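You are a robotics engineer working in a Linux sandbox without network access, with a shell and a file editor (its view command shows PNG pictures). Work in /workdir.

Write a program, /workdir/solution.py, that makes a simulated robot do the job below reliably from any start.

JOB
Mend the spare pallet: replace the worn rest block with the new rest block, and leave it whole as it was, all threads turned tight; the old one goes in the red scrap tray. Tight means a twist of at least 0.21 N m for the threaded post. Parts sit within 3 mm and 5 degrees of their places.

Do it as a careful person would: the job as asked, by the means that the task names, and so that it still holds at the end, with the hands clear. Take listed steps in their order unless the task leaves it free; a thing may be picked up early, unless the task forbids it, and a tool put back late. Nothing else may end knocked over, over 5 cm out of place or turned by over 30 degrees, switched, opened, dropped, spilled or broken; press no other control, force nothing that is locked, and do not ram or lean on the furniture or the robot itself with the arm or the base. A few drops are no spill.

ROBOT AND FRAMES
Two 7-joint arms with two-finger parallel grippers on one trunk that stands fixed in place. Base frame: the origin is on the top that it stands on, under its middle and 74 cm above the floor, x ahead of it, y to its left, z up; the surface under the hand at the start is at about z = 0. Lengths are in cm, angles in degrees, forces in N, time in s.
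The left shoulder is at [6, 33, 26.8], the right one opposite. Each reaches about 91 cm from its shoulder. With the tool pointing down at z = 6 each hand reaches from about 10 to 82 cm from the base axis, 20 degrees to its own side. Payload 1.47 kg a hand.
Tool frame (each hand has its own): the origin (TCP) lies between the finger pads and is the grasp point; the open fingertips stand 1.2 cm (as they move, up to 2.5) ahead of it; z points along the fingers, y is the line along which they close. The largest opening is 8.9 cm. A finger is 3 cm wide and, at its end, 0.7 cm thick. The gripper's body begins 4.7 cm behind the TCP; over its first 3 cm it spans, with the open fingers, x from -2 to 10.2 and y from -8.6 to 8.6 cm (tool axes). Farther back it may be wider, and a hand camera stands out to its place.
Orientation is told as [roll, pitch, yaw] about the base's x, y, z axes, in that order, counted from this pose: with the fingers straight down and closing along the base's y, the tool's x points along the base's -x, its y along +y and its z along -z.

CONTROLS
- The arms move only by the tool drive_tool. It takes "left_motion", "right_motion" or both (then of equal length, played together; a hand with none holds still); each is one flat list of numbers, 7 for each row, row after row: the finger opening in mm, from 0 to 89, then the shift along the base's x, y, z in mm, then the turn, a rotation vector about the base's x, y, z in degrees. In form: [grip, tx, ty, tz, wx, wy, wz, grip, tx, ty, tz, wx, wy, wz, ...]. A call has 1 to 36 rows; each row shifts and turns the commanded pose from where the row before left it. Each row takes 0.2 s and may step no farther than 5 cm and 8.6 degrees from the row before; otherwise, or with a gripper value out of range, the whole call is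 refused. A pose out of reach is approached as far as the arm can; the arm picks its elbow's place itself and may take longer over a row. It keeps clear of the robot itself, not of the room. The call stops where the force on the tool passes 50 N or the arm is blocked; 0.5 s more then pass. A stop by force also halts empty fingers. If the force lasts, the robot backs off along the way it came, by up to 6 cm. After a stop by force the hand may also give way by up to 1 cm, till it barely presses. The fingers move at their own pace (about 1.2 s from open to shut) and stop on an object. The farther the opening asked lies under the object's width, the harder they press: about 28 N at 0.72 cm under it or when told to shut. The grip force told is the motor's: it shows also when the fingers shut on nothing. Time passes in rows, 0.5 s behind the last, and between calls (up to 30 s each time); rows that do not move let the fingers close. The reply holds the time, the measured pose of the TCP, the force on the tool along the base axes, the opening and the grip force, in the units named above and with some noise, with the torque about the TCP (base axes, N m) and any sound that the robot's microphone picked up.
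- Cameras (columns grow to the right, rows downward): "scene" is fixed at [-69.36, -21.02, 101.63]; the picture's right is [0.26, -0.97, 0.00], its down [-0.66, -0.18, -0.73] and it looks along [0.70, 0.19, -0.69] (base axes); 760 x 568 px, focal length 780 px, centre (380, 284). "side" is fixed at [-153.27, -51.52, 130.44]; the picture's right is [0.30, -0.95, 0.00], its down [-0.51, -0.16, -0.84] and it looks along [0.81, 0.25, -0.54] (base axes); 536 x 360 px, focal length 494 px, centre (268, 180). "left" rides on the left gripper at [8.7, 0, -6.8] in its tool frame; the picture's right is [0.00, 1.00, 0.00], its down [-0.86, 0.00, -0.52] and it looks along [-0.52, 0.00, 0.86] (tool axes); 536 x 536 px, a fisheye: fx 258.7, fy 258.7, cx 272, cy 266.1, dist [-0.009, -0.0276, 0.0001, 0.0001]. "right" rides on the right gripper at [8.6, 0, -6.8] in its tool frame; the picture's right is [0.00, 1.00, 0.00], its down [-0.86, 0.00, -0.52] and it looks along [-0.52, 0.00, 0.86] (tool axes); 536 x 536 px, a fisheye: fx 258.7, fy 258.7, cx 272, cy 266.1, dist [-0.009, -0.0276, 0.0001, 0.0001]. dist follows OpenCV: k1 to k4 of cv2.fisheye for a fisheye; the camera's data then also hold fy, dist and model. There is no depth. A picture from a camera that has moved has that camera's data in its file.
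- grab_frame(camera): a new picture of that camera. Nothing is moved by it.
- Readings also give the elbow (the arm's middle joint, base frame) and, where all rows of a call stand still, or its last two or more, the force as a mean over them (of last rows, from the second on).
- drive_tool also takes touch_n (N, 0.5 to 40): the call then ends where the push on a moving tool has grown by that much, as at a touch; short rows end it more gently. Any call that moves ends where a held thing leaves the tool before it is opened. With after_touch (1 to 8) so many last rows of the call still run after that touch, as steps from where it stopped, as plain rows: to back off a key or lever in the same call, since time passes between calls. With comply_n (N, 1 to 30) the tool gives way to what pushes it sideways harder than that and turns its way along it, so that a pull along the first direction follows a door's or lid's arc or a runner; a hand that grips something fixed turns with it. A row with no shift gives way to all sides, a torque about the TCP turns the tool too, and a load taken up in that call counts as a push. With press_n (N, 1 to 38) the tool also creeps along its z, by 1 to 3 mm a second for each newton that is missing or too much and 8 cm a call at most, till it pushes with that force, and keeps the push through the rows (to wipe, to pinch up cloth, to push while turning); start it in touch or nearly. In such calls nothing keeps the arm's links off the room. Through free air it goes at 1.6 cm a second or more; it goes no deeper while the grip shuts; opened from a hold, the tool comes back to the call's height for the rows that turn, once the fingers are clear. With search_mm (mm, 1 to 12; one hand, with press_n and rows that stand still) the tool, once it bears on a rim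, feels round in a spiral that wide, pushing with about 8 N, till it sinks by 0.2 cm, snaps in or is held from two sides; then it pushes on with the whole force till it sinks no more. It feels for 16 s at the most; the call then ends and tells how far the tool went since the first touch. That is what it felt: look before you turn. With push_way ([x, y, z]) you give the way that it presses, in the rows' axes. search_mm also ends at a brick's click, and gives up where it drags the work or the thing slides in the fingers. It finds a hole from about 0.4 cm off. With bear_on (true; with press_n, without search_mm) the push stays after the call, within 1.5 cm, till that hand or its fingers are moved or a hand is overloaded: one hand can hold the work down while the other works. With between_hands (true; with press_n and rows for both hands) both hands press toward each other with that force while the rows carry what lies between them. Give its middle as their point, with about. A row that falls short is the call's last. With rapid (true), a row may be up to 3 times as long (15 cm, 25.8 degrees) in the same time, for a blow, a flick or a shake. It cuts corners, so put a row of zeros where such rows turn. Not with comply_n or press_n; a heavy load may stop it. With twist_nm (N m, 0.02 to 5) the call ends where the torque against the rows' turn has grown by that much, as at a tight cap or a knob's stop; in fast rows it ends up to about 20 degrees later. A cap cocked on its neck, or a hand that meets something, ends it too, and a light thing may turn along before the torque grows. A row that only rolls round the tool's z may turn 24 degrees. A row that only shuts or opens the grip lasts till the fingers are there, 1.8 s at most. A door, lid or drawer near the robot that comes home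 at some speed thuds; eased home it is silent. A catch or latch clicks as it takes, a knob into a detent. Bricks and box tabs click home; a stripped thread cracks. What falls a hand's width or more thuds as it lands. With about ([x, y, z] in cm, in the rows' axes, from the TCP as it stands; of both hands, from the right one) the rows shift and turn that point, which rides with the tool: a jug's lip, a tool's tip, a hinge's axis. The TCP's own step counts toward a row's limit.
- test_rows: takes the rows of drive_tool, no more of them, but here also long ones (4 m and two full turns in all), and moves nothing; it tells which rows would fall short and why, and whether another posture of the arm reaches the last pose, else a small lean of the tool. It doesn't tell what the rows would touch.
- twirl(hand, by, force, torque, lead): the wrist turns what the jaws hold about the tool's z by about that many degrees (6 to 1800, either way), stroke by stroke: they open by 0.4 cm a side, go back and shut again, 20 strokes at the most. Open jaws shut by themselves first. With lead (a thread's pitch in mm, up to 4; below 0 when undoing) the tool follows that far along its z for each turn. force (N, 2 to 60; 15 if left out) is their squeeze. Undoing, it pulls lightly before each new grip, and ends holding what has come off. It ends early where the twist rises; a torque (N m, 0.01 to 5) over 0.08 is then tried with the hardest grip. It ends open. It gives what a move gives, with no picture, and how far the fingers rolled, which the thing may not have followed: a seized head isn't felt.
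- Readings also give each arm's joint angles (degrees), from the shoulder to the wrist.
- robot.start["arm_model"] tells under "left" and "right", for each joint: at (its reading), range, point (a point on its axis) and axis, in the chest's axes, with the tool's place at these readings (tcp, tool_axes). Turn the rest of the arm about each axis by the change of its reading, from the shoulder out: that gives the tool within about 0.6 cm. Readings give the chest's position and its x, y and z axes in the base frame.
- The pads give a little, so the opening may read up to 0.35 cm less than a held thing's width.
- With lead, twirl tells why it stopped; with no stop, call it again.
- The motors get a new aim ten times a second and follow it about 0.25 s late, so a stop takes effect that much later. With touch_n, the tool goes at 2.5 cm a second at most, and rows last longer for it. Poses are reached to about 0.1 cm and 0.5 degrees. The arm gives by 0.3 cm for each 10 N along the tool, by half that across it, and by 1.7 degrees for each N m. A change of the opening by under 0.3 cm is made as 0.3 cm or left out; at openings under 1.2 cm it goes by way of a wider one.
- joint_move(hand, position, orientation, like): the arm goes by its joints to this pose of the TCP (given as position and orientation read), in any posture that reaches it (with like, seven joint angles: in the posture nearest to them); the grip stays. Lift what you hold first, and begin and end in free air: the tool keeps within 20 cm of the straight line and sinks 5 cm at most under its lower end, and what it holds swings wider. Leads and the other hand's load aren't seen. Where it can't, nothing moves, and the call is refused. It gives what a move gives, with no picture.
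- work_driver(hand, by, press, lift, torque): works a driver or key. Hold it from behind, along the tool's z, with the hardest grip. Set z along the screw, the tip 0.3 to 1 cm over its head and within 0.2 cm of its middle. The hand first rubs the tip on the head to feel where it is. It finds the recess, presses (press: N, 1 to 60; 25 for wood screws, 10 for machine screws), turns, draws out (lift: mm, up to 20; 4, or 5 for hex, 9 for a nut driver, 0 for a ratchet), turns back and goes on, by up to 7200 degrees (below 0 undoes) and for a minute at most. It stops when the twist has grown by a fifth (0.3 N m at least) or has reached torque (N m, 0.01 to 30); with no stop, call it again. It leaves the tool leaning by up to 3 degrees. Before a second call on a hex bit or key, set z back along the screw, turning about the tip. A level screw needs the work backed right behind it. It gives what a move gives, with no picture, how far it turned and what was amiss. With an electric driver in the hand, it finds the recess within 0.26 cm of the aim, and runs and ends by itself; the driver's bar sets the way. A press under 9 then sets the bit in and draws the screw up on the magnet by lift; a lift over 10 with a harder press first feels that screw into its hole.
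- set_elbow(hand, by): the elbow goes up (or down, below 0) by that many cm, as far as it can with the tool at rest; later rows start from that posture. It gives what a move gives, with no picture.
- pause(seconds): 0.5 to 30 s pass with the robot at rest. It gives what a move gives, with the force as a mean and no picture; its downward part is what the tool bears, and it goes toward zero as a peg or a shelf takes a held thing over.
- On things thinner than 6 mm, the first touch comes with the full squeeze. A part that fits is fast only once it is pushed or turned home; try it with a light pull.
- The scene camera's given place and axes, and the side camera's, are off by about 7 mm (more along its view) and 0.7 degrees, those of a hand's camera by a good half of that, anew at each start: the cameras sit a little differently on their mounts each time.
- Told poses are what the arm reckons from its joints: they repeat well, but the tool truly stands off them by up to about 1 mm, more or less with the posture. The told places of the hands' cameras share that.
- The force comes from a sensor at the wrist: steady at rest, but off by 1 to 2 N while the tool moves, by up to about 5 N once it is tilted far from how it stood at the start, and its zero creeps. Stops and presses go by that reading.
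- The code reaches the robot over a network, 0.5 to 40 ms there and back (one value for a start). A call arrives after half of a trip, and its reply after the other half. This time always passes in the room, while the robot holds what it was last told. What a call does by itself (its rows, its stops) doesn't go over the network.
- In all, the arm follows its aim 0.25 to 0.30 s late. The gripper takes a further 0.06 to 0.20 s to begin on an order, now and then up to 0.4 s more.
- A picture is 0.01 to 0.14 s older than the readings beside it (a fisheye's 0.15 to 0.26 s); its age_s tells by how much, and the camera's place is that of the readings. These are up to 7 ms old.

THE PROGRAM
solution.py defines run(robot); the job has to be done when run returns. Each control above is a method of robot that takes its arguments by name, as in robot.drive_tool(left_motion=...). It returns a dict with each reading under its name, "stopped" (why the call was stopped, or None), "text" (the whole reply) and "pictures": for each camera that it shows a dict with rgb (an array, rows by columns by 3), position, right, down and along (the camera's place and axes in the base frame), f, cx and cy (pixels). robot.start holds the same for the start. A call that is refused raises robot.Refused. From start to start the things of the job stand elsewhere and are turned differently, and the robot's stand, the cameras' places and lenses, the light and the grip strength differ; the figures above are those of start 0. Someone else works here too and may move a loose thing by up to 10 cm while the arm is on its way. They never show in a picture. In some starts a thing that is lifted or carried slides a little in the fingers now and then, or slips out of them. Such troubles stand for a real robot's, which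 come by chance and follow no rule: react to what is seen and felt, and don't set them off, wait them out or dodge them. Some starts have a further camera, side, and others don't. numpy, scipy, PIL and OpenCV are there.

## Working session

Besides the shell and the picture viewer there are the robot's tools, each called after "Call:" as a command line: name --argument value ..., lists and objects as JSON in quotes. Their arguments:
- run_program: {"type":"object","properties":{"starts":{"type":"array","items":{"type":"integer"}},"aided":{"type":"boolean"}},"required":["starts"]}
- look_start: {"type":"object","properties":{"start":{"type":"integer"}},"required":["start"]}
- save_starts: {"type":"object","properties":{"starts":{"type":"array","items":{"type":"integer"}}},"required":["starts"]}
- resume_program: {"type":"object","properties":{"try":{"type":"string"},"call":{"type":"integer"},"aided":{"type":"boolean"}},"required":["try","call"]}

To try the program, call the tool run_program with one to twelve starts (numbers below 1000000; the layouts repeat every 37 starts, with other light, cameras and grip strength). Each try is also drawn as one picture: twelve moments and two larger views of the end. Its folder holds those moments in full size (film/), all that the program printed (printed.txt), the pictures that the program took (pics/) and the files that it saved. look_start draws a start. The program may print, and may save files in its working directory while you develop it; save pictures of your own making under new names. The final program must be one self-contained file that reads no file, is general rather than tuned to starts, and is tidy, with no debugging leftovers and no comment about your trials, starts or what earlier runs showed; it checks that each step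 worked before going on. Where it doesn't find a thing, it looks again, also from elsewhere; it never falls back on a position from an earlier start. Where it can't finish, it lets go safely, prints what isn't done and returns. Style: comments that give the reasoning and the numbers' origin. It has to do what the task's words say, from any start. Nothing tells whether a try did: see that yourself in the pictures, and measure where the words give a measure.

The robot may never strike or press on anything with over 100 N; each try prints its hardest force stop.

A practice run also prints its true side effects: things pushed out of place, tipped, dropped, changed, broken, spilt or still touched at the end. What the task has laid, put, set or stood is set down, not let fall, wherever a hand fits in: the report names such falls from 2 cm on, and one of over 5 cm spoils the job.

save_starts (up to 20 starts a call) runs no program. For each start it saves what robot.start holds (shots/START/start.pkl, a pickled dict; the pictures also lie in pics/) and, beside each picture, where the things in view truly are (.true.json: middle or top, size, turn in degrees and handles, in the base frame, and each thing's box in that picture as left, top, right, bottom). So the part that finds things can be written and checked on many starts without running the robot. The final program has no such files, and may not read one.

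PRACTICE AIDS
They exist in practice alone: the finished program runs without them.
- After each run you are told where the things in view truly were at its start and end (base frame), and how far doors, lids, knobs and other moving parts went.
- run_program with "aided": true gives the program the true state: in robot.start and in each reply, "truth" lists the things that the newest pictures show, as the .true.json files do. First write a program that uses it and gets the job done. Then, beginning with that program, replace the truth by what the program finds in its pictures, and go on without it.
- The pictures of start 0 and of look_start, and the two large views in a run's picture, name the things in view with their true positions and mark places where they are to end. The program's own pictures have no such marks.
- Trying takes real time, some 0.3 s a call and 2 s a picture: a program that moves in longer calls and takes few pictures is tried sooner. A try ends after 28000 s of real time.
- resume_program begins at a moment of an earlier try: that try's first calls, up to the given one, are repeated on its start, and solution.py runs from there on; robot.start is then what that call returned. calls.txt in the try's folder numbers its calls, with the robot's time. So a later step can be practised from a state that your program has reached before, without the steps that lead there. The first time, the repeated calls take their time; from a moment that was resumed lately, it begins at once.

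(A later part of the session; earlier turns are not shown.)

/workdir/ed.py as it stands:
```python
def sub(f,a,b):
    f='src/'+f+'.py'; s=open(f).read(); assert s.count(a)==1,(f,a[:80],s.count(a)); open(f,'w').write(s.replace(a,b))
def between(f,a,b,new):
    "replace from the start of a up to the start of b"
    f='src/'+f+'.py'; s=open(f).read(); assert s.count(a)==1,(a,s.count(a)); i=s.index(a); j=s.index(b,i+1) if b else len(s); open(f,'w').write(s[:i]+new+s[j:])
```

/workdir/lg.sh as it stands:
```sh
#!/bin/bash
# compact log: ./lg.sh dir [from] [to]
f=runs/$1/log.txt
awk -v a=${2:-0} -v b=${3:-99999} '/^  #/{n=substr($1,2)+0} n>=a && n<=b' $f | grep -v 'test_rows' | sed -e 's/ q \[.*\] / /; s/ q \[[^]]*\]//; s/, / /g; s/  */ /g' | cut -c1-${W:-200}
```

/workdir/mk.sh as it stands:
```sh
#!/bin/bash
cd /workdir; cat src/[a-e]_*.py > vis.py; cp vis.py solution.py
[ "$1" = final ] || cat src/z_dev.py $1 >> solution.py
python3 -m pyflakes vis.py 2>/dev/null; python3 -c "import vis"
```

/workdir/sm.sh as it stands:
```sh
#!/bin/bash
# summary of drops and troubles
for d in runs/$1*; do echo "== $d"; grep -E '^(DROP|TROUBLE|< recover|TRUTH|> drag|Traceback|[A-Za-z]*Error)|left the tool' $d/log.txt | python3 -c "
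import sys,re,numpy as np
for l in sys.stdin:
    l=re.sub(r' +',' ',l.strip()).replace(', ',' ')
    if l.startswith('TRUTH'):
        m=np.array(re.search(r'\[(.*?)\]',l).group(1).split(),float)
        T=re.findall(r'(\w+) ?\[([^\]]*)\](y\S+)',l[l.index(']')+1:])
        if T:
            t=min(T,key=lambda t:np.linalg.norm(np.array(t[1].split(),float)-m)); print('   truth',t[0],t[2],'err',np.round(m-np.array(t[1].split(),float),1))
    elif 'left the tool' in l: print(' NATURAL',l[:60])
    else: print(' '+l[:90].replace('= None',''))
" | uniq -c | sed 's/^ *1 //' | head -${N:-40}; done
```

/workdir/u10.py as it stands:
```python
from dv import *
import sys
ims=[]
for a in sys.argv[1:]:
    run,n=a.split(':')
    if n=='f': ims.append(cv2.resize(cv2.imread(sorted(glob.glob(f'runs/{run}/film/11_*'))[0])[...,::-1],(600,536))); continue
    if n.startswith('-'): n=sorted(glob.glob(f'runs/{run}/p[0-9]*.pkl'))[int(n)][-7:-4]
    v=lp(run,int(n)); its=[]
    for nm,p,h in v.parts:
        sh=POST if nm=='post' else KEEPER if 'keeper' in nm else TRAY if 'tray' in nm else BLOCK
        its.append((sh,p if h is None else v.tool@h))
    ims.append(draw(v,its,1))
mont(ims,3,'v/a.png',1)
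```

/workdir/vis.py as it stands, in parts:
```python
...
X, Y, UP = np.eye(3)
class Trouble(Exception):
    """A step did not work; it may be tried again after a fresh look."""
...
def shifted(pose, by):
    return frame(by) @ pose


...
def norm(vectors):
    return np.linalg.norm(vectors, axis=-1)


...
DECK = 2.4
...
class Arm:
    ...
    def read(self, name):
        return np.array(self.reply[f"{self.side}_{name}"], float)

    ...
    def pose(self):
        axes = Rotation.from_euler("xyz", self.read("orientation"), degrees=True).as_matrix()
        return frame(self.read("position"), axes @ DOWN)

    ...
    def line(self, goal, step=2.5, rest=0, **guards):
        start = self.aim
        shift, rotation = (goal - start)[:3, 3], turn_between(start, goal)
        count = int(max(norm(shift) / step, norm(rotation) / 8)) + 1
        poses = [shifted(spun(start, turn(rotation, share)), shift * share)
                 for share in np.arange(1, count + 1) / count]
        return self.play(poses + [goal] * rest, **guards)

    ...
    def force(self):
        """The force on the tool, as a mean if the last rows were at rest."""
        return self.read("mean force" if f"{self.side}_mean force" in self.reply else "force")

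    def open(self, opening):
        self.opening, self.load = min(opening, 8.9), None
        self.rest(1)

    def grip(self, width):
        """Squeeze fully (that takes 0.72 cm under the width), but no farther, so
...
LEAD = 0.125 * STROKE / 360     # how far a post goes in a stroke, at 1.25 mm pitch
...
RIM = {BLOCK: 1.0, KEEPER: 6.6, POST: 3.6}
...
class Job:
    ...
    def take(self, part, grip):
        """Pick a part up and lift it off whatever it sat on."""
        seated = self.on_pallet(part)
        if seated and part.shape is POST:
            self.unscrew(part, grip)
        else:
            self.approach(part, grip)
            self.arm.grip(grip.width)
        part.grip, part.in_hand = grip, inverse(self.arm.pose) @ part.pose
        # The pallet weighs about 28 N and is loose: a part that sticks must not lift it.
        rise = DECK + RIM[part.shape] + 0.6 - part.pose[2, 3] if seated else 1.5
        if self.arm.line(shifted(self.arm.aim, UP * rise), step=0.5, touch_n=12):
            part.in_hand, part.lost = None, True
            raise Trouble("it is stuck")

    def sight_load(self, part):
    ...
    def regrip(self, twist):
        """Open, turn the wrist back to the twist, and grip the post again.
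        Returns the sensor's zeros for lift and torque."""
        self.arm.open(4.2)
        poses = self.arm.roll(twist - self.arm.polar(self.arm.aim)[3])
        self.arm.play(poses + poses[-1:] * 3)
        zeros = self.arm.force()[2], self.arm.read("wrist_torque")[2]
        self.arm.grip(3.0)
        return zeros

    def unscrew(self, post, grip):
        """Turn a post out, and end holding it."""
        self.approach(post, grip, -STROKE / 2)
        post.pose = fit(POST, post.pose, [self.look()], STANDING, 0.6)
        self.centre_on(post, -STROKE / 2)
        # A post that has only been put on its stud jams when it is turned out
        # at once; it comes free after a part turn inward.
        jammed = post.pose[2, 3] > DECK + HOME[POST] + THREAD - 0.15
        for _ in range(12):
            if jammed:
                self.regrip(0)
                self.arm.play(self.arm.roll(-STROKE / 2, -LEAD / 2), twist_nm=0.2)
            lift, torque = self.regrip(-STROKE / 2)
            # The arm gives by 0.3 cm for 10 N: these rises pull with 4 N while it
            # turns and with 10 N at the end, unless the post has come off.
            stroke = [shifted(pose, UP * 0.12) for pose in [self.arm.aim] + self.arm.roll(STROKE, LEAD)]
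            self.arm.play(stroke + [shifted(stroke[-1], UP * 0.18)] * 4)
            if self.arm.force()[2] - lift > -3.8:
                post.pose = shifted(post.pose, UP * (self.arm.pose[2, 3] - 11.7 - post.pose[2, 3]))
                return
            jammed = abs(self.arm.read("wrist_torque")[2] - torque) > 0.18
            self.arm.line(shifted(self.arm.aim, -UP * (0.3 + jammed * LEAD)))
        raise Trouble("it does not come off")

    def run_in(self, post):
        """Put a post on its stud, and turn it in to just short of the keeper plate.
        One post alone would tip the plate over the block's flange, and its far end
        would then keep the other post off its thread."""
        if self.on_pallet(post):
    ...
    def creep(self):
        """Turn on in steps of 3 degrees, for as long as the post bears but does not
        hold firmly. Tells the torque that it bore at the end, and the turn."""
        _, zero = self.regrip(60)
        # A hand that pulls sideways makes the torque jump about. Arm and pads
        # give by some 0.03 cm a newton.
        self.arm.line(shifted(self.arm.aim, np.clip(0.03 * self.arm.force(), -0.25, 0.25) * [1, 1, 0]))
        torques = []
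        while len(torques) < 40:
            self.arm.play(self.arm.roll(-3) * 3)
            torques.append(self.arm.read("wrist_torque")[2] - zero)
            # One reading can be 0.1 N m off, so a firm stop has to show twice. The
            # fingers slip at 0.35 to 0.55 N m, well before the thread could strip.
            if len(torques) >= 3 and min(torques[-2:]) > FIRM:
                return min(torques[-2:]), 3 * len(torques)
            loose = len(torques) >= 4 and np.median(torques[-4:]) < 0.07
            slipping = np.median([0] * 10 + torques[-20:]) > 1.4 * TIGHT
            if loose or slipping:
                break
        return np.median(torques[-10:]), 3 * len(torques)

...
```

```bash
cd /workdir; for r in 038_start122 038_start129 031_start83; do echo "=== $r"; W=150 ./lg.sh $r | grep -B12 "TROUBLE it is stuck" | grep -v -E "picture|fit_pallet|check_pallet|drift|search"; done; python3 u24.py 038; grep -c leant runs/038*/log.txt
```

```text
=== 038_start122
 #52 t75.3 n1 [31.3 33.74 16.7] [-0.2 0.3 -48.2] F [-3.1 2.1 -1.4] T -0.02 w 2.9 24.4 
 #53 t76.5 n1 [31.42 33.65 16.76] [-0.1 0.3 -48.7] F [-0.65 1.01 -0.09] T -0.01 w 4.16 0.0 
 #54 t80.0 n15 [31.39 33.69 16.79] [0.1 0.2 51.5] F [-0.05 0.16 -0.18] T 0.0 w 4.16 0.0 
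 #55 t81.5 n3 [31.28 33.77 16.79] [0.3 0.3 51.6] F [-3.02 2.51 1.29] T 0.01 w 2.97 25.5 
 #56 t85.4 n17 [31.26 33.76 16.87] [-0.1 0.1 -48.6] F [-1.63 4.01 -4.57] T -0.01 w 2.97 25.3 
 #57 t86.2 n1 [31.27 33.76 16.87] [-0.1 0.2 -48.6] F [-5.6 4.2 2.4] T -0.01 w 2.97 25.8 
 #58 t87.7 n1 [31.26 33.77 16.86] [-0.1 0.2 -48.7] F [-0.18 0.25 -0.12] T 0.0 w 4.16 0.1 
 #59 t91.2 n15 [31.4 33.68 16.85] [0.0 0.3 51.4] F [-0.15 0.37 -0.22] T 0.0 w 4.16 0.1 
 #60 t93.0 n3 [31.29 33.78 16.87] [0.4 0.3 51.4] F [-2.92 2.84 1.34] T 0.03 w 2.9 24.9 
 #61 t96.9 n17 [31.27 33.76 16.92] [0.0 0.3 -48.5] F [-2.94 4.04 -3.98] T -0.01 w 2.9 24.7 
< unscrew <post [31.31 33.65 5.22]y-135.1t0.0> = None 
 #62 t97.9 n3 touch_n=12 [31.24 33.76 16.92] [-0.1 0.6 -48.2] F [-5.0 1.7 1.8] T -0.03 w 2.9 24.5 STOP row 3 (left hand): the force on the tool change
TROUBLE it is stuck
--
 #88 t124.8 n3 [31.44 33.59 16.9] [0.2 -0.4 51.2] F [0.0 0.3 -0.1] T 0.01 w 5.15 0.1 
 #89 t126.3 n5 [31.38 33.61 16.93] [-0.2 -0.2 51.2] F [0.4 0.1 -0.1] T 0.0 w 5.15 0.0 
 #90 t127.4 n1 [31.38 33.61 16.92] [-0.2 -0.2 51.2] F [0.43 0.08 0.03] T 0.01 w 4.16 0.0 
 #91 t129.8 n9 [31.37 33.62 16.91] [0.0 -0.2 -179.0] F [-0.26 -0.03 -0.09] T 0.0 w 4.16 0.0 
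 #92 t131.5 n3 [31.35 33.74 16.93] [-0.1 -0.2 -178.9] F [-0.4 3.94 0.27] T 0.01 w 2.9 25.1 
 #93 t133.2 n6 twist_nm=0.2 [31.15 33.68 16.87] [0.2 -0.1 51.0] F [-7.5 0.6 3.0] T 0.05 w 2.9 25.4 
 #94 t134.7 n1 [31.14 33.68 16.87] [0.2 -0.1 50.9] F [-0.29 0.14 0.01] T 0.0 w 4.16 0.2 
 #95 t136.1 n4 [31.14 33.68 16.87] [0.1 -0.1 50.9] F [-0.08 0.18 -0.06] T 0.01 w 4.16 0.0 
 #96 t137.6 n3 [31.14 33.68 16.87] [0.1 -0.1 50.9] F [-0.09 0.17 0.04] T 0.0 w 2.9 24.8 
 #97 t141.5 n17 [31.15 33.87 16.95] [-0.1 0.3 -48.6] F [-5.1 6.8 -3.82] T 0.03 w 2.9 25.1 
< unscrew <post [31.28 33.63 5.25]y-135.1t0.0> = None 
 #98 t142.6 n3 touch_n=12 [31.13 33.88 16.95] [-0.1 0.3 -48.4] F [-1.0 1.0 0.1] T 0.04 w 2.9 25.4 STOP row 3 (left hand): the force on the tool change
TROUBLE it is stuck
=== 038_start129
 #111 t180.1 n1 [22.77 18.17 16.71] [0.0 -0.5 -90.7] F [-4.8 -5.5 -0.1] T 0.0 w 2.94 25.2 
 #112 t181.6 n1 [22.77 18.16 16.71] [0.1 -0.5 -90.6] F [0.07 -0.32 -0.11] T 0.0 w 4.16 0.1 
 #113 t185.1 n15 [22.88 18.42 16.76] [-0.2 0.2 9.2] F [0.46 -0.2 -0.12] T 0.0 w 4.16 0.1 
 #114 t186.7 n3 [22.9 18.33 16.73] [-0.3 0.2 9.2] F [0.54 -3.17 -0.11] T 0.0 w 2.91 24.6 
 #115 t190.6 n17 [22.79 18.17 16.83] [0.0 -0.4 -90.5] F [-1.53 -7.69 -7.09] T -0.01 w 2.91 24.8 
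 #116 t191.3 n1 [22.79 18.17 16.82] [0.0 -0.3 -90.5] F [-4.5 -4.8 -0.1] T 0.01 w 2.91 25.1 
 #117 t192.9 n1 [22.79 18.16 16.82] [0.0 -0.3 -90.3] F [0.01 -0.27 -0.02] T 0.01 w 4.16 0.1 
 #118 t196.4 n15 [22.83 18.43 16.85] [-0.2 0.3 9.1] F [0.36 -0.21 0.0] T 0.01 w 4.16 0.1 
 #119 t198.1 n3 [22.86 18.32 16.86] [-0.4 0.2 9.1] F [0.43 -3.28 -0.17] T 0.01 w 2.94 25.1 
 #120 t202.1 n17 [22.78 18.44 17.05] [-0.2 0.4 -91.0] F [-1.27 0.85 0.03] T 0.04 w 2.94 24.7 
< unscrew <post [22.87 18.45 5.35]y-134.9t0.0> = None 
 #121 t203.1 n3 touch_n=12 [22.77 18.49 17.05] [-0.1 0.5 -91.0] F [-3.4 5.3 0.1] T 0.01 w 2.94 24.7 STOP row 3 (left hand): the force on the tool chan
TROUBLE it is stuck
=== 031_start83
 #49 t67.0 n1 [31.23 33.85 16.67] [0.1 -0.3 -48.2] F [3.6 -5.1 -3.7] T 0.03 w 2.96 24.8 
 #50 t68.5 n1 [31.23 33.84 16.67] [0.2 -0.3 -48.2] F [0.1 -0.19 0.1] T 0.0 w 4.16 0.0 
 #51 t72.1 n15 [31.14 33.92 16.64] [0.1 0.0 52.1] F [-0.14 0.01 0.12] T 0.0 w 4.16 0.1 
 #52 t73.8 n3 [31.27 33.86 16.77] [-0.1 -0.1 52.1] F [2.27 -2.25 -0.07] T 0.01 w 2.91 24.8 
 #53 t77.7 n17 [31.23 33.85 16.85] [0.2 -0.1 -47.9] F [3.57 -2.56 -4.62] T -0.02 w 2.91 24.6 
 #54 t78.4 n1 [31.23 33.85 16.85] [0.2 -0.1 -47.9] F [1.5 -2.4 -0.1] T -0.01 w 2.91 24.4 
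 #55 t79.6 n1 [31.13 33.99 16.82] [0.2 -0.1 -47.9] F [0.42 -0.61 -0.19] T 0.0 w 4.16 0.0 
 #56 t83.1 n15 [31.14 33.94 16.81] [-0.1 0.1 52.0] F [-0.07 0.0 0.07] T 0.01 w 4.16 0.1 
 #57 t84.8 n3 [31.23 33.86 16.83] [-0.3 0.1 52.0] F [2.6 -2.61 0.0] T 0.0 w 2.96 25.2 
 #58 t88.7 n17 [31.12 33.99 17.18] [0.1 -0.1 -47.9] F [0.06 -1.56 -0.04] T -0.03 w 2.91 25.2 
< unscrew <post [31.07 33.91 5.48]y-135.1t0.0> = None 
 #59 t89.8 n3 touch_n=12 [31.07 33.99 17.18] [0.0 0.0 -47.9] F [-1.5 -0.3 -0.2] T 0.01 w 2.91 25.1 STOP row 3 (left hand): the force on the tool chang
TROUBLE it is stuck
runs/038_start105/log.txt:0
runs/038_start106/log.txt:0
runs/038_start116/log.txt:0
runs/038_start121/log.txt:0
runs/038_start122/log.txt:0
runs/038_start123/log.txt:0
runs/038_start124/log.txt:0
runs/038_start125/log.txt:0
runs/038_start126/log.txt:0
runs/038_start127/log.txt:0
runs/038_start128/log.txt:0
runs/038_start129/log.txt:0
```

```bash
cd /workdir; cat > e1.py <<'EOF'
from ed import *
sub('d_arm', '''    def open(self, opening):
''', '''    def give_way(self):
        """Go with what pulls the hand sideways. Arm and pads give by some 0.03 cm a newton."""
        pull = self.force() * [1, 1, 0]
        if norm(pull) > 2:        # less is within what the sensor and the joints can tell
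            self.line(shifted(self.aim, np.clip(0.03 * pull, -0.4, 0.4)), rest=2)

    def open(self, opening):
''')
sub('e_job', '''        Returns the sensor's zeros for lift and torque."""
        self.arm.open(4.2)
''', '''        Returns the sensor's zeros for lift and torque."""
        # A hand that is off the post's axis makes it bind, and the readings jump.
        # Giving way at both ends of a stroke brings the hand onto the axis.
        self.arm.give_way()
        self.arm.open(4.2)
''')
sub('e_job', '''        self.arm.grip(3.0)
        return zeros
''', '''        self.arm.grip(3.0)
        self.arm.give_way()
        return zeros
''')
sub('e_job', '''        # A hand that pulls sideways makes the torque jump about. Arm and pads
        # give by some 0.03 cm a newton.
        self.arm.line(shifted(self.arm.aim, np.clip(0.03 * self.arm.force(), -0.25, 0.25) * [1, 1, 0]))
''', '')
sub('e_job', '''            if self.arm.force()[2] - lift > -3.8:
                post.pose = shifted(post.pose, UP * (self.arm.pose[2, 3] - 11.7 - post.pose[2, 3]))
                return
            jammed = abs(self.arm.read("wrist_torque")[2] - torque) > 0.18
            self.arm.line(shifted(self.arm.aim, -UP * (0.3 + jammed * LEAD)))
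''', '''            jammed = abs(self.arm.read("wrist_torque")[2] - torque) > 0.18
            eased = shifted(self.arm.aim, -UP * (0.3 + jammed * LEAD))
            # The thread's last turn has play, so only a real lift shows that it is off.
            if self.arm.force()[2] - lift > -3.8 and self.lifts(1.2):
                post.pose = shifted(post.pose, UP * (self.arm.pose[2, 3] - 11.7 - post.pose[2, 3]))
                return
            self.arm.line(eased)
''')
sub('e_job', '''        # The pallet weighs about 28 N and is loose: a part that sticks must not lift it.
        rise = DECK + RIM[part.shape] + 0.6 - part.pose[2, 3] if seated else 1.5
        if self.arm.line(shifted(self.arm.aim, UP * rise), step=0.5, touch_n=12):
            part.in_hand, part.lost = None, True
            raise Trouble("it is stuck")
''', '''        if not self.lifts(DECK + RIM[part.shape] + 0.6 - part.pose[2, 3] if seated else 1.5):
            part.in_hand, part.lost = None, True
            raise Trouble("it is stuck")

    def lifts(self, rise):
        """Tells whether what is held comes up freely. The pallet weighs about 28 N
        and is loose: a part that sticks must not lift it."""
        return not self.arm.line(shifted(self.arm.aim, UP * rise), step=0.5, touch_n=12)
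''')
sub('e_job', '''        for _ in range(12):
            if jammed:''', '''        for _ in range(14):
            if jammed:''')
EOF
python3 e1.py; ./mk.sh; N=60 ./sm.sh 038_start127; python3 u10.py 038_start127:-1 038_start127:f; ls runs/038_start127 | head -30
```

```text
== runs/038_start127
 NATURAL #165 t282.8 n26 [34.27 -35.79 12.06] [0.0 -0.2 138.8] F [0.2
 TROUBLE it slipped out of the fingers
   truth worn y-34.0t101 err [-0.1  0.1  0. ]
 < recover <worn block [ 20.91 -35.37 3.43]y-33.6t102.0>  cpu2.1
 > drag <worn block [ 20.91 -35.37 3.43]y-33.6t102.0>
 TROUBLE the hand could not get round it
   truth worn y-32.0t100 err [-0.   0.1  0. ]
 < recover <worn block [ 20.2 -32.86 2.91]y-32.3t101.5>  cpu2.1
 > drag <worn block [ 20.2 -32.86 2.91]y-32.3t101.5>
 TROUBLE the hand could not get round it
   truth worn y-32.0t100 err [0.1 0.1 0. ]
 < recover <worn block [ 20.28 -32.85 2.81]y-32.1t100.7>  cpu2.0
 > drag <worn block [ 20.28 -32.85 2.81]y-32.1t100.7>
 TROUBLE the hand could not get round it
   truth worn y-32.0t100 err [-0.   0.1 -0. ]
 < recover <worn block [ 20.16 -32.9 2.83]y-31.7t101.2>  cpu2.2
 > drag <worn block [ 20.16 -32.9 2.83]y-31.7t101.2>
 TROUBLE the hand could not get round it
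   truth worn y-31.0t100 err [-0.  -0.   0.2]
 < recover <worn block [ 20.15 -33.04 3.06]y-31.1t101.8>  cpu2.2
 > drag <worn block [ 20.15 -33.04 3.06]y-31.1t101.8>
 TROUBLE the hand could not get round it
   truth worn y-31.0t100 err [-0.   0.1  0. ]
 < recover <worn block [ 20.15 -32.91 2.85]y-31.3t101.2>  cpu2.1
 > drag <worn block [ 20.15 -32.91 2.85]y-31.3t101.2>
 TROUBLE the hand could not get round it
calls.txt
film
film.png
log.txt
p010.pkl
p013.pkl
p016.pkl
p020.pkl
p023.pkl
p030.pkl
p033.pkl
p034.pkl
p072.pkl
p077.pkl
p083.pkl
p086.pkl
p087.pkl
p126.pkl
p131.pkl
p137.pkl
p140.pkl
p145.pkl
p150.pkl
p156.pkl
p159.pkl
p171.pkl
p174.pkl
p177.pkl
p193.pkl
p196.pkl
```

```bash
cd /workdir; cat u22.py u21.py u10.py; sed -n 1,120p src/c_room.py
```

```text
from u21 import *
import sys
run=sys.argv[1]; j=state(run,int(sorted(glob.glob(f'runs/{run}/p*.pkl'))[int(sys.argv[2])][-7:-4])); q=j.parts[int(sys.argv[3])]; q.in_hand=None; print(F(q.pose))
def why(q,goals):
    room=j.room(q); G=j.grips(q,room); print('grips',len(G))
    for g in G:
        T=q.pose@g.tool; P=placed(T,hand_points(g.opening)); r=Room.at(room.padded[0],P)-P[:,2]; i=r.argmax()
        a=j.awkward(room,T,g.opening)
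        best=min((j.awkward(room,spun(goal,turn(UP,s),placed(goal,q.shape.middle))@g.tool,g.opening) for goal,_ in goals for s in range(0,360,30)))
        if tilt(T)>90: print(f"w{g.width:.1f} lean{180-tilt(T):.0f} tw{j.arm.polar(T)[3]:.0f} a{a:.0f} end{best:.0f}",hand_points(g.opening)[i],P[i],round(r[i],1))
why(q,j.spots(q))
print([ (n.name,F(n.pose)) for n in j.parts])
from u9 import *
import sys
def state(run,n):
    j=setup(run); v=lp(run,n); j.pallet=v.pallet
    for q,(nm,p,h) in zip(j.parts,v.parts): q.pose=p; q.in_hand=h
    d=pickle.load(open(f'runs/{run}/room.pkl','rb')); j.bare,j.other=d['bare'],d['other']
    j.reserved=j.spots(j.keeper)[0][0][:3,3]
    return j
if __name__=='__main__':
    j=state(sys.argv[1],int(sys.argv[2])); q=j.parts[int(sys.argv[3])]; print(q.name,F(q.pose))
    room=j.room(q)
    for way in itertools.product((90,270),(0,12,-12,24,-24),(0,4.5,-4.5,6,-6)):
        g=Grip(q.shape,*way); ok=g.keep_off(room,q.pose); T=q.pose@g.tool
        P=placed(T,hand_points(g.opening)); r=Room.at(room.padded[0],P)-P[:,2]; i=r.argmax()
        print(way,ok,round(g.cost,1),round(j.awkward(room,T,g.opening)),hand_points(g.opening)[i],P[i],round(r[i],2),round(j.arm.polar(T)[3]))
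from dv import *
import sys
ims=[]
for a in sys.argv[1:]:
    run,n=a.split(':')
    if n=='f': ims.append(cv2.resize(cv2.imread(sorted(glob.glob(f'runs/{run}/film/11_*'))[0])[...,::-1],(600,536))); continue
    if n.startswith('-'): n=sorted(glob.glob(f'runs/{run}/p[0-9]*.pkl'))[int(n)][-7:-4]
    v=lp(run,int(n)); its=[]
    for nm,p,h in v.parts:
        sh=POST if nm=='post' else KEEPER if 'keeper' in nm else TRAY if 'tray' in nm else BLOCK
        its.append((sh,p if h is None else v.tool@h))
    ims.append(draw(v,its,1))
mont(ims,3,'v/a.png',1)


# ---------------------------------------------------------------- keeping clear

def box_points(xs, ys, zs, spacing=1.5):
    return lattice(*[np.linspace(*span, int(abs(span[1] - span[0]) / spacing) + 2)
                     for span in (xs, ys, zs)]).reshape(-1, 3)


def hand_points(opening):
    """Points all over the hand, in the tool's frame."""
    inner = opening / 2
    finger = np.vstack([box_points((-1.5, 1.5), (inner, inner + 0.8), (fingertip(opening), -1.5)),
                        box_points((-1.8, 1.8), (inner, inner + 3.0), (-2.0, -4.7))])
    body = box_points((-2.0, 4.0), (-6.5, 6.5), (-4.7, -7.7))
    wrist = box_points((-4.5, 4.5), (-5.5, 5.5), (-8.0, -24.0), 3)
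    camera = box_points((4.0, 10.4), (-1.8, 1.8), (-5.0, -10.0))
    return np.vstack([finger, finger * [1, -1, 1], body, wrist, camera])


def shape_points(shape):
    return np.vstack([box_points(*np.c_[piece.min(0), piece.max(0)]) for piece in shape.pieces])


class Room:
    """How high things reach over each spot of the table."""

    STEP = 0.5
    GRID = lattice(np.arange(-25, 85, STEP), np.arange(-80, 80, STEP), [0])[:, :, 0]
    MARGINS = (0, 1, 2, 3.5)

    def __init__(self, boxes, other=0):
        self.heights = np.zeros(self.GRID.shape[:2]) + other
        for pose, size in boxes:
            corners = placed(pose, slab(size[0], size[1], 0, (0, size[2])))
            cover = np.zeros(self.heights.shape, np.uint8)
            cv2.fillConvexPoly(cover, cv2.convexHull(self.cells(corners)[:, ::-1].astype(np.int32)), 1)
            self.heights = np.maximum(self.heights, cover * corners[:, 2].max())
        self.padded = {}
        for margin in self.MARGINS:
            cells = 2 * int(margin / self.STEP) + 1
            disc = cv2.getStructuringElement(cv2.MORPH_ELLIPSE, (cells, cells))
            self.padded[margin] = cv2.dilate(self.heights, disc)

    @classmethod
    def cells(cls, points):
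        cells = np.rint((points - cls.GRID[0, 0])[..., :2] / cls.STEP).astype(int)
        return np.clip(cells, 0, np.array(cls.GRID.shape[:2]) - 1)

    @classmethod
    def at(cls, chart, points):
        return chart[tuple(np.moveaxis(cls.cells(points), -1, 0))]

    def rise(self, points, margin):
        """How far the points must go up to clear all within the margin beside them."""
        return (self.at(self.padded[margin], points) - points[..., 2]).max(-1)

    def tightness(self, points):
        """0 with room all round, more the nearer something is, 100 for a touch."""
        costs = zip(self.MARGINS, (100, 8, 3, 1))
        return next((cost for margin, cost in costs if self.rise(points, margin) > 0), 0)


def column(x, y, width, height):
    """Boxes that together cover a round column."""
    return [(level([x, y, 0], yaw), (width, 0.42 * width, height)) for yaw in (0, 45, 90, 135)]


# The robot's own fixed parts: the mast's round foot, the plate on it, its pole,
# which leans backward, and the two arms' columns.
ROBOT_BOXES = (column(0, 0, 9.6, 8) + [(frame([-1.6, 0, 0]), (18.8, 6, 12)), (frame([-6, 0, 0]), (18, 6, 60))]
               + column(6, 33, 12.5, 30) + column(6, -33, 12.5, 30))


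def table_tones(views):
    """For each view, its colours over the room's grid, and where it shows them."""
    pixels = [view.project(Room.GRID) for view in views]
    return [(sample(view.tone, spots), sample(view.valid, spots) > 0.99) for view, spots in zip(views, pixels)]


def bare_table(views, pallet):
    """Where on the room's grid at least two views show the table's own colour."""
    beside = box_distance(pallet @ frame(PALLET_MIDDLE - UP * DECK), (30, 18.5, 1), Room.GRID)
    votes = np.zeros(beside.shape)
    for tone, valid in table_tones(views):
        tone = cv2.GaussianBlur(tone, (0, 0), 0.7) + 1e-3
        table = valid & (beside > 1) & (beside < 8)
        if table.sum() < 200:
            continue
        tone /= np.median(tone[table], 0)
        # The faintest thing on the table, the grey stand, differs by 10 % in hue;
        # the table's own shading stays within a quarter of its brightness.
        bright = tone.mean(2)
        votes = votes + valid * (np.ptp(tone, axis=2) < 0.055 * bright) * (np.abs(bright - 1) < 0.25)
    return ~ndimage.binary_opening(votes < 2, iterations=2)


def find_leaflet(views, pallet):
    """Boxes that cover the leaflet, none if it is not seen. It is an A3 board that
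    leans back by 27 degrees. Its foot is a 42 cm line on the table, which faces
    the pallet and has the brighter paper behind it in all views."""
    tones, valid = zip(*table_tones(views))
    bright = np.ma.median(np.ma.array(np.mean(tones, 3), mask=~np.array(valid)), 0).filled(np.nan)
    best, foot = 0.6, None
    for yaw in range(0, 360, 2):
        facing = level(pallet[:3, 3] * [1, 1, 0], yaw)
        grid = placed(facing, lattice(np.arange(-45, 45, 1.0), np.arange(12, 50, 0.5), [0])[:, :, 0])
        strips = Room.at(bright, grid)
        steps = np.nan_to_num(ramp(strips[:, 3:] - strips[:, :-3], 0.05, 0.25))
        score = ndimage.uniform_filter1d(steps, 42, 0, mode="constant")[21:-21]
        if score.max() > best:
            along, out = np.unravel_index(np.argmax(score), score.shape)
            best, foot = score.max(), level(grid[along + 21, out + 1], yaw)
    if foot is None:
        return []
    return [(foot @ frame(Y * (front + 20) / 2), (44, 20 - front, min(2 * front + 4, 27)))
            for front in range(0, 14, 2)]
```

View /workdir/v/a.png

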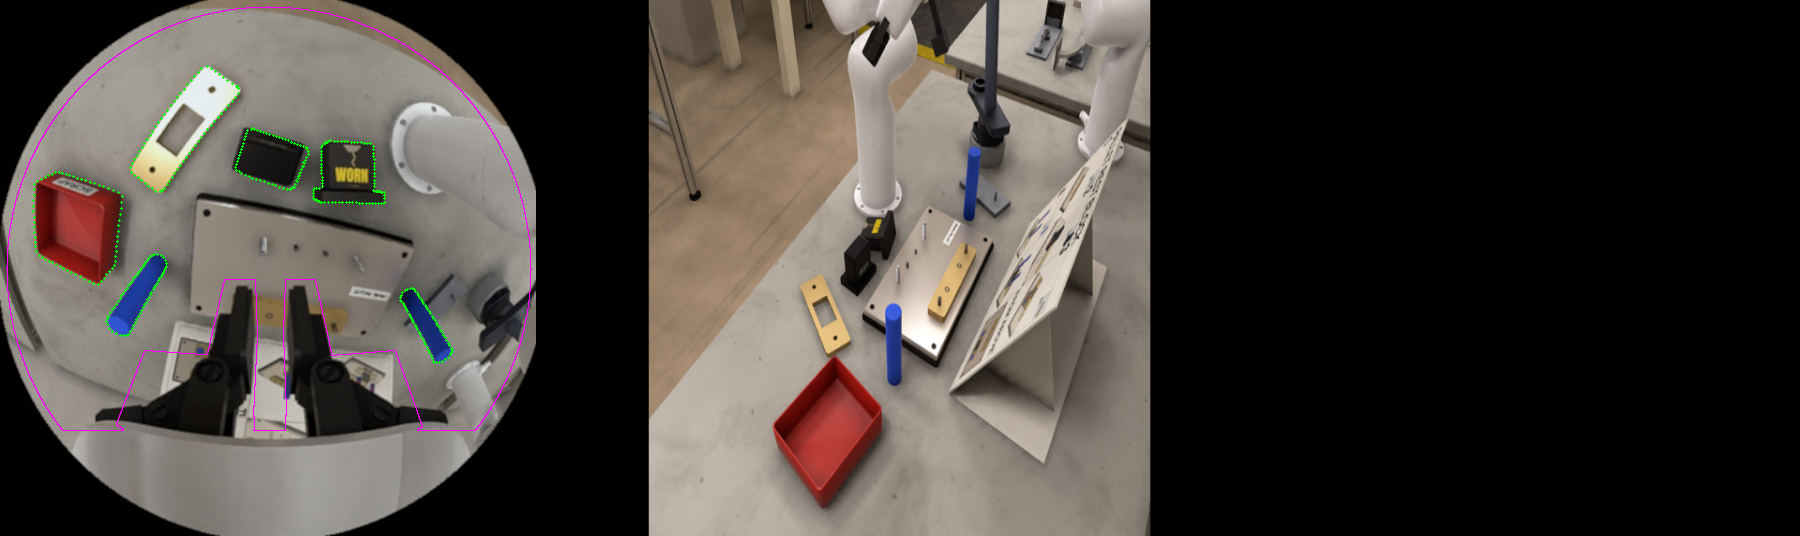

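```bash
cd /workdir; python3 u22.py 038_start127 -1 3; W=170 ./lg.sh 038_start127 160 260 | grep -v -E "picture|fit_pallet|check_pallet|drift|search|ELBOW" | head -90
```

```text
[ 20.15 -33.04   3.06]y-31.1t101.8
grips 16
w5.4 lean57 tw79 a111 end9 [-1.8 -6.4 -2. ] [ 10.79 -36.19   2.16] 27.8
w5.4 lean42 tw77 a111 end110 [-1.8 -6.4 -2. ] [ 11.02 -35.77   3.05] 27.0
w5.4 lean27 tw74 a111 end113 [-1.8 -6.4 -2. ] [ 11.39 -35.14   3.73] 26.3
w5.4 lean12 tw72 a110 end117 [-1.8 -6.4 -2. ] [ 11.82 -34.41   4.17] 25.8
w5.4 lean57 tw-101 a111 end8 [ 4.   6.5 -4.7] [  8.92 -39.11   1.8 ] 28.2
w5.4 lean42 tw-103 a112 end11 [ 1.8  6.4 -2. ] [ 11.02 -35.77   3.05] 27.0
w5.4 lean27 tw-106 a112 end16 [ 1.8  6.4 -2. ] [ 11.39 -35.14   3.73] 26.3
w5.4 lean12 tw-108 a111 end118 [ 1.8  6.4 -2. ] [ 11.82 -34.41   4.17] 25.8
[('post', '[ 16.97 -11.5    0.  ]y-120.1t0.0'), ('post', '[ 46.83 -38.45   0.  ]y-179.9t0.0'), ('keeper plate', '[ 31.83 -50.49   0.  ]y15.2t0.0'), ('worn block', '[ 20.15 -33.04   3.06]y-31.1t101.8'), ('scrap tray', '[ 53.28 -52.02   0.  ]y124.0t0.0'), ('new block', '[ 25.09 -41.21   0.  ]y127.2t0.0')]
 #160 t277.4 n3 [27.0 -29.47 7.48] [0.0 0.0 134.8] F [0.72 0.59 -0.03] T 0.01 w 3.4 25.3 
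 #161 t278.8 n4 touch_n=12 [26.95 -29.48 8.96] [0.1 -0.1 134.8] F [0.4 0.1 -2.2] T 0.0 w 3.4 24.9 
< take <worn block [ 27.02 -29.49 2.4 ]y-44.9t0.0 hand [0.03 0.01 5.08]y-0.3t180.0> = None 
 #162 t280.0 n3 [26.96 -29.52 11.75] [0.0 0.0 134.8] F [0.1 -0.1 -2.1] T 0.0 w 3.4 24.9 
 #165 t282.8 n26 [34.27 -35.79 12.06] [0.0 -0.2 138.8] F [0.2 0.2 -0.5] T 0.0 w 2.16 0.1 STOP row 7 (right hand): the held thing left the tool; the commanded pose is now 
TROUBLE it slipped out of the fingers
> let_go
 #166 t283.5 n1 [34.26 -35.8 12.05] [0.1 -0.1 138.8] F [0.12 0.08 -0.27] T 0.0 w 2.16 0.0 
 #167 t286.5 n12 touch_n=15 [34.27 -35.8 18.1] [0.0 -0.1 138.8] F [0.2 0.1 -0.6] T -0.01 w 2.16 0.1 
< let_go = None 
> recover <worn block [ 34.27 -35.8 6.98]y-40.9t0.2 LOST>
 #170 t289.6 n12 [34.28 -35.8 24.0] [0.1 -0.1 64.2] F [-0.12 -0.13 0.19] T 0.0 w 2.16 0.0 
 #173 t293.5 n16 [34.3 -35.82 24.05] [0.0 0.0 174.4] F [0.19 0.04 -0.12] T 0.0 w 2.16 0.1 
 #176 t297.4 n16 [34.28 -35.84 23.97] [0.2 0.2 -75.9] F [0.15 0.2 -0.2] T 0.0 w 2.16 0.0 
TRUTH [ 19.22 -38.12 2.74] new [25.3 -41.8 3.3]y130.0t0 keep[31.8 -50.5 0.5]y15.0t0 thre[17.0 -11.6 6.9]y0.0t0 thre[46.8 -38.5 6.9]y-60.0t0 worn[19.3 -38.2 2.7]y-34.0t101
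< recover <worn block [ 20.91 -35.37 3.43]y-33.6t102.0> = None cpu2.1
< choose <worn block [ 20.91 -35.37 3.43]y-33.6t102.0> = None 
< choose <worn block [ 20.91 -35.37 3.43]y-33.6t102.0> = None 
> drag <worn block [ 20.91 -35.37 3.43]y-33.6t102.0>
 #178 t300.4 n1 [34.28 -35.84 23.96] [0.2 0.2 -75.9] F [0.18 0.07 -0.28] T 0.0 w 1.56 0.0 
 #181 t303.6 n13 [19.18 -38.08 13.06] [0.0 -20.1 -121.5] F [1.18 -0.76 -0.55] T -0.03 w 1.56 0.0 
 #183 t307.7 n16 touch_n=4 [19.16 -38.16 7.65] [0.1 -20.2 -121.5] F [0.5 -1.0 0.0] T -0.06 w 1.56 0.1 STOP row 13 (right hand): the force on the tool changed by as much a
 #184 t311.1 n14 press_n=4 push_way=[0 0 -1] [18.32 -34.71 7.08] [0.1 -20.2 -121.6] F [0.67 -2.15 3.51] T -0.05 w 1.56 0.2 
 #185 t313.5 n9 [18.26 -34.75 11.95] [0.0 -20.2 -121.5] F [0.5 -0.9 0.2] T -0.05 w 1.56 0.1 
< drag <worn block [ 20.91 -35.37 3.43]y-33.6t102.0 LOST> = None 
TROUBLE the hand could not get round it
> let_go
 #186 t314.2 n1 [18.26 -34.76 11.94] [0.0 -20.2 -121.5] F [0.55 -0.73 -0.06] T -0.04 w 1.56 0.0 
 #187 t317.4 n13 touch_n=15 [19.27 -32.97 17.54] [0.0 -20.2 -121.5] F [0.3 -0.6 0.2] T -0.03 w 1.56 0.1 
< let_go = None 
> recover <worn block [ 20.91 -35.37 3.43]y-33.6t102.0 LOST>
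 #191 t321.4 n11 [26.46 -40.95 23.82] [0.1 0.1 -91.1] F [0.35 -0.02 -0.2] T 0.0 w 1.56 0.0 
 #195 t326.7 n16 [26.46 -40.92 23.83] [0.2 0.2 158.8] F [0.22 -0.05 -0.33] T 0.0 w 1.56 0.1 
 #198 t330.6 n16 [26.41 -40.93 23.8] [-0.1 0.4 48.7] F [0.08 -0.01 -0.38] T 0.0 w 1.56 0.0 
TRUTH [ 18.49 -35.6 2.25] new [25.3 -41.8 3.3]y130.0t0 keep[31.8 -50.5 0.5]y15.0t0 thre[17.0 -11.6 6.9]y0.0t0 thre[46.8 -38.5 6.9]y-60.0t0 worn[18.5 -35.7 2.2]y-32.0t100
< recover <worn block [ 20.2 -32.86 2.91]y-32.3t101.5> = None cpu2.1
< choose <worn block [ 20.2 -32.86 2.91]y-32.3t101.5> = None 
< choose <worn block [ 20.2 -32.86 2.91]y-32.3t101.5> = None 
> drag <worn block [ 20.2 -32.86 2.91]y-32.3t101.5>
 #201 t334.8 n1 [26.4 -40.96 23.83] [0.0 0.4 48.7] F [0.36 -0.23 -0.28] T 0.0 w 1.56 0.0 
 #204 t341.6 n30 [18.37 -35.63 11.86] [-0.1 -34.9 -122.1] F [1.3 -1.1 -0.19] T -0.1 w 1.56 0.1 
 #205 t344.7 n16 touch_n=4 [18.36 -35.63 6.83] [0.0 -35.0 -122.2] F [0.8 -1.4 1.5] T -0.13 w 1.56 0.1 STOP row 13 (right hand): the force on the tool changed by as much a
 #206 t349.9 n14 press_n=4 push_way=[0 0 -1] [17.19 -37.54 6.43] [-0.2 -34.6 -122.1] F [0.3 -1.3 0.4] T -0.08 w 1.56 0.2 
 #207 t352.3 n9 [17.2 -37.54 11.43] [-0.1 -34.6 -122.1] F [1.1 -1.7 0.3] T -0.15 w 1.56 0.1 
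< drag <worn block [ 20.2 -32.86 2.91]y-32.3t101.5 LOST> = None 
TROUBLE the hand could not get round it
> let_go
 #208 t353.1 n1 [17.2 -37.55 11.42] [-0.2 -34.7 -122.1] F [0.88 -1.48 0.15] T -0.14 w 1.56 0.1 
 #209 t356.2 n13 touch_n=15 [19.0 -34.77 16.35] [-0.1 -34.6 -122.1] F [0.9 -1.4 0.0] T -0.13 w 1.56 0.1 
< let_go = None 
> recover <worn block [ 20.2 -32.86 2.91]y-32.3t101.5 LOST>
 #213 t361.1 n13 [27.52 -37.53 24.02] [0.3 -0.4 -81.6] F [0.81 -0.34 -0.13] T 0.0 w 1.56 0.2 
 #217 t366.6 n16 [27.56 -37.54 24.02] [0.3 -0.4 168.1] F [0.14 -0.1 -0.31] T 0.0 w 1.56 0.0 
 #220 t370.5 n16 [27.56 -37.52 24.0] [0.2 -0.1 58.0] F [0.11 0.0 -0.36] T 0.0 w 1.56 0.1 
TRUTH [ 18.57 -35.61 2.2 ] new [25.3 -41.8 3.3]y130.0t0 keep[31.8 -50.5 0.5]y15.0t0 thre[17.0 -11.6 6.9]y0.0t0 thre[46.8 -38.5 6.9]y-60.0t0 worn[18.5 -35.7 2.2]y-32.0t100
< recover <worn block [ 20.28 -32.85 2.81]y-32.1t100.7> = None cpu2.0
< choose <worn block [ 20.28 -32.85 2.81]y-32.1t100.7> = None 
< choose <worn block [ 20.28 -32.85 2.81]y-32.1t100.7> = None 
> drag <worn block [ 20.28 -32.85 2.81]y-32.1t100.7>
 #223 t374.7 n1 [27.51 -37.56 23.99] [0.2 -0.1 58.0] F [0.05 -0.22 -0.17] T 0.0 w 1.56 0.0 
 #226 t381.2 n29 [18.47 -35.72 11.97] [0.4 -35.4 -122.2] F [1.07 -1.26 -0.45] T -0.12 w 1.56 0.1 
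 #227 t384.4 n16 touch_n=4 [18.59 -35.69 6.84] [0.4 -35.4 -122.3] F [0.7 -1.7 1.3] T -0.13 w 1.56 0.0 STOP row 13 (right hand): the force on the tool changed by as much a
 #228 t388.3 n14 press_n=4 push_way=[0 0 -1] [17.39 -37.62 6.5] [0.5 -35.3 -122.3] F [0.6 -1.6 0.3] T -0.12 w 1.56 0.0 
 #229 t390.7 n9 [17.37 -37.61 11.54] [0.4 -35.2 -122.2] F [0.5 -1.6 0.3] T -0.12 w 1.56 0.2 
< drag <worn block [ 20.28 -32.85 2.81]y-32.1t100.7 LOST> = None 
TROUBLE the hand could not get round it
> let_go
 #230 t391.5 n1 [17.36 -37.61 11.52] [0.4 -35.2 -122.2] F [0.7 -1.52 0.25] T -0.14 w 1.56 0.0 
 #231 t394.6 n13 touch_n=15 [19.16 -34.6 16.48] [0.4 -35.2 -122.2] F [0.6 -1.4 0.3] T -0.12 w 1.56 0.0 
< let_go = None 
> recover <worn block [ 20.28 -32.85 2.81]y-32.1t100.7 LOST>
 #235 t398.8 n13 [27.53 -37.42 24.05] [-0.2 0.1 -81.3] F [0.6 -0.25 -0.36] T 0.0 w 1.56 0.1 
 #239 t404.1 n16 [27.62 -37.42 24.05] [0.0 0.2 168.4] F [0.12 -0.12 -0.14] T -0.01 w 1.56 0.1 
 #242 t408.1 n16 [27.58 -37.42 24.06] [-0.1 0.4 58.3] F [0.19 -0.08 -0.2] T -0.01 w 1.56 0.0 
TRUTH [ 18.47 -35.66 2.19] new [25.3 -41.8 3.3]y130.0t0 keep[31.8 -50.5 0.5]y15.0t0 thre[17.0 -11.6 6.9]y0.0t0 thre[46.8 -38.5 6.9]y-60.0t0 worn[18.5 -35.8 2.2]y-32.0t100
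< recover <worn block [ 20.16 -32.9 2.83]y-31.7t101.2> = None cpu2.2
< choose <worn block [ 20.16 -32.9 2.83]y-31.7t101.2> = None 
< choose <worn block [ 20.16 -32.9 2.83]y-31.7t101.2> = None 
> drag <worn block [ 20.16 -32.9 2.83]y-31.7t101.2>
 #245 t412.4 n1 [27.55 -37.44 24.07] [0.0 0.4 58.3] F [0.17 -0.15 -0.33] T 0.0 w 1.56 0.0 
 #248 t418.9 n29 [18.42 -35.65 12.1] [0.0 -34.7 -121.5] F [1.3 -1.2 -0.5] T -0.12 w 1.56 0.1 
 #249 t422.1 n16 touch_n=4 [18.42 -35.73 6.86] [0.1 -34.8 -121.6] F [0.2 -1.7 1.2] T -0.1 w 1.56 0.0 STOP row 13 (right hand): the force on the tool changed by as much as
 #250 t425.4 n14 press_n=4 push_way=[0 0 -1] [17.27 -37.65 6.45] [0.0 -34.8 -121.6] F [0.3 -3.3 5.7] T -0.15 w 1.56 0.0 
 #251 t428.2 n9 [17.27 -37.61 11.43] [0.0 -34.7 -121.5] F [0.7 -1.4 0.1] T -0.11 w 1.56 0.1 
< drag <worn block [ 20.16 -32.9 2.83]y-31.7t101.2 LOST> = None 
TROUBLE the hand could not get round it
> let_go
 #252 t428.9 n1 [17.26 -37.63 11.41] [0.0 -34.8 -121.5] F [0.7 -1.37 0.13] T -0.12 w 1.56 0.0 
 #253 t431.9 n12 touch_n=15 [19.07 -34.73 16.35] [0.0 -34.8 -121.5] F [0.7 -1.5 0.1] T -0.11 w 1.56 0.0 
< let_go = None 
```

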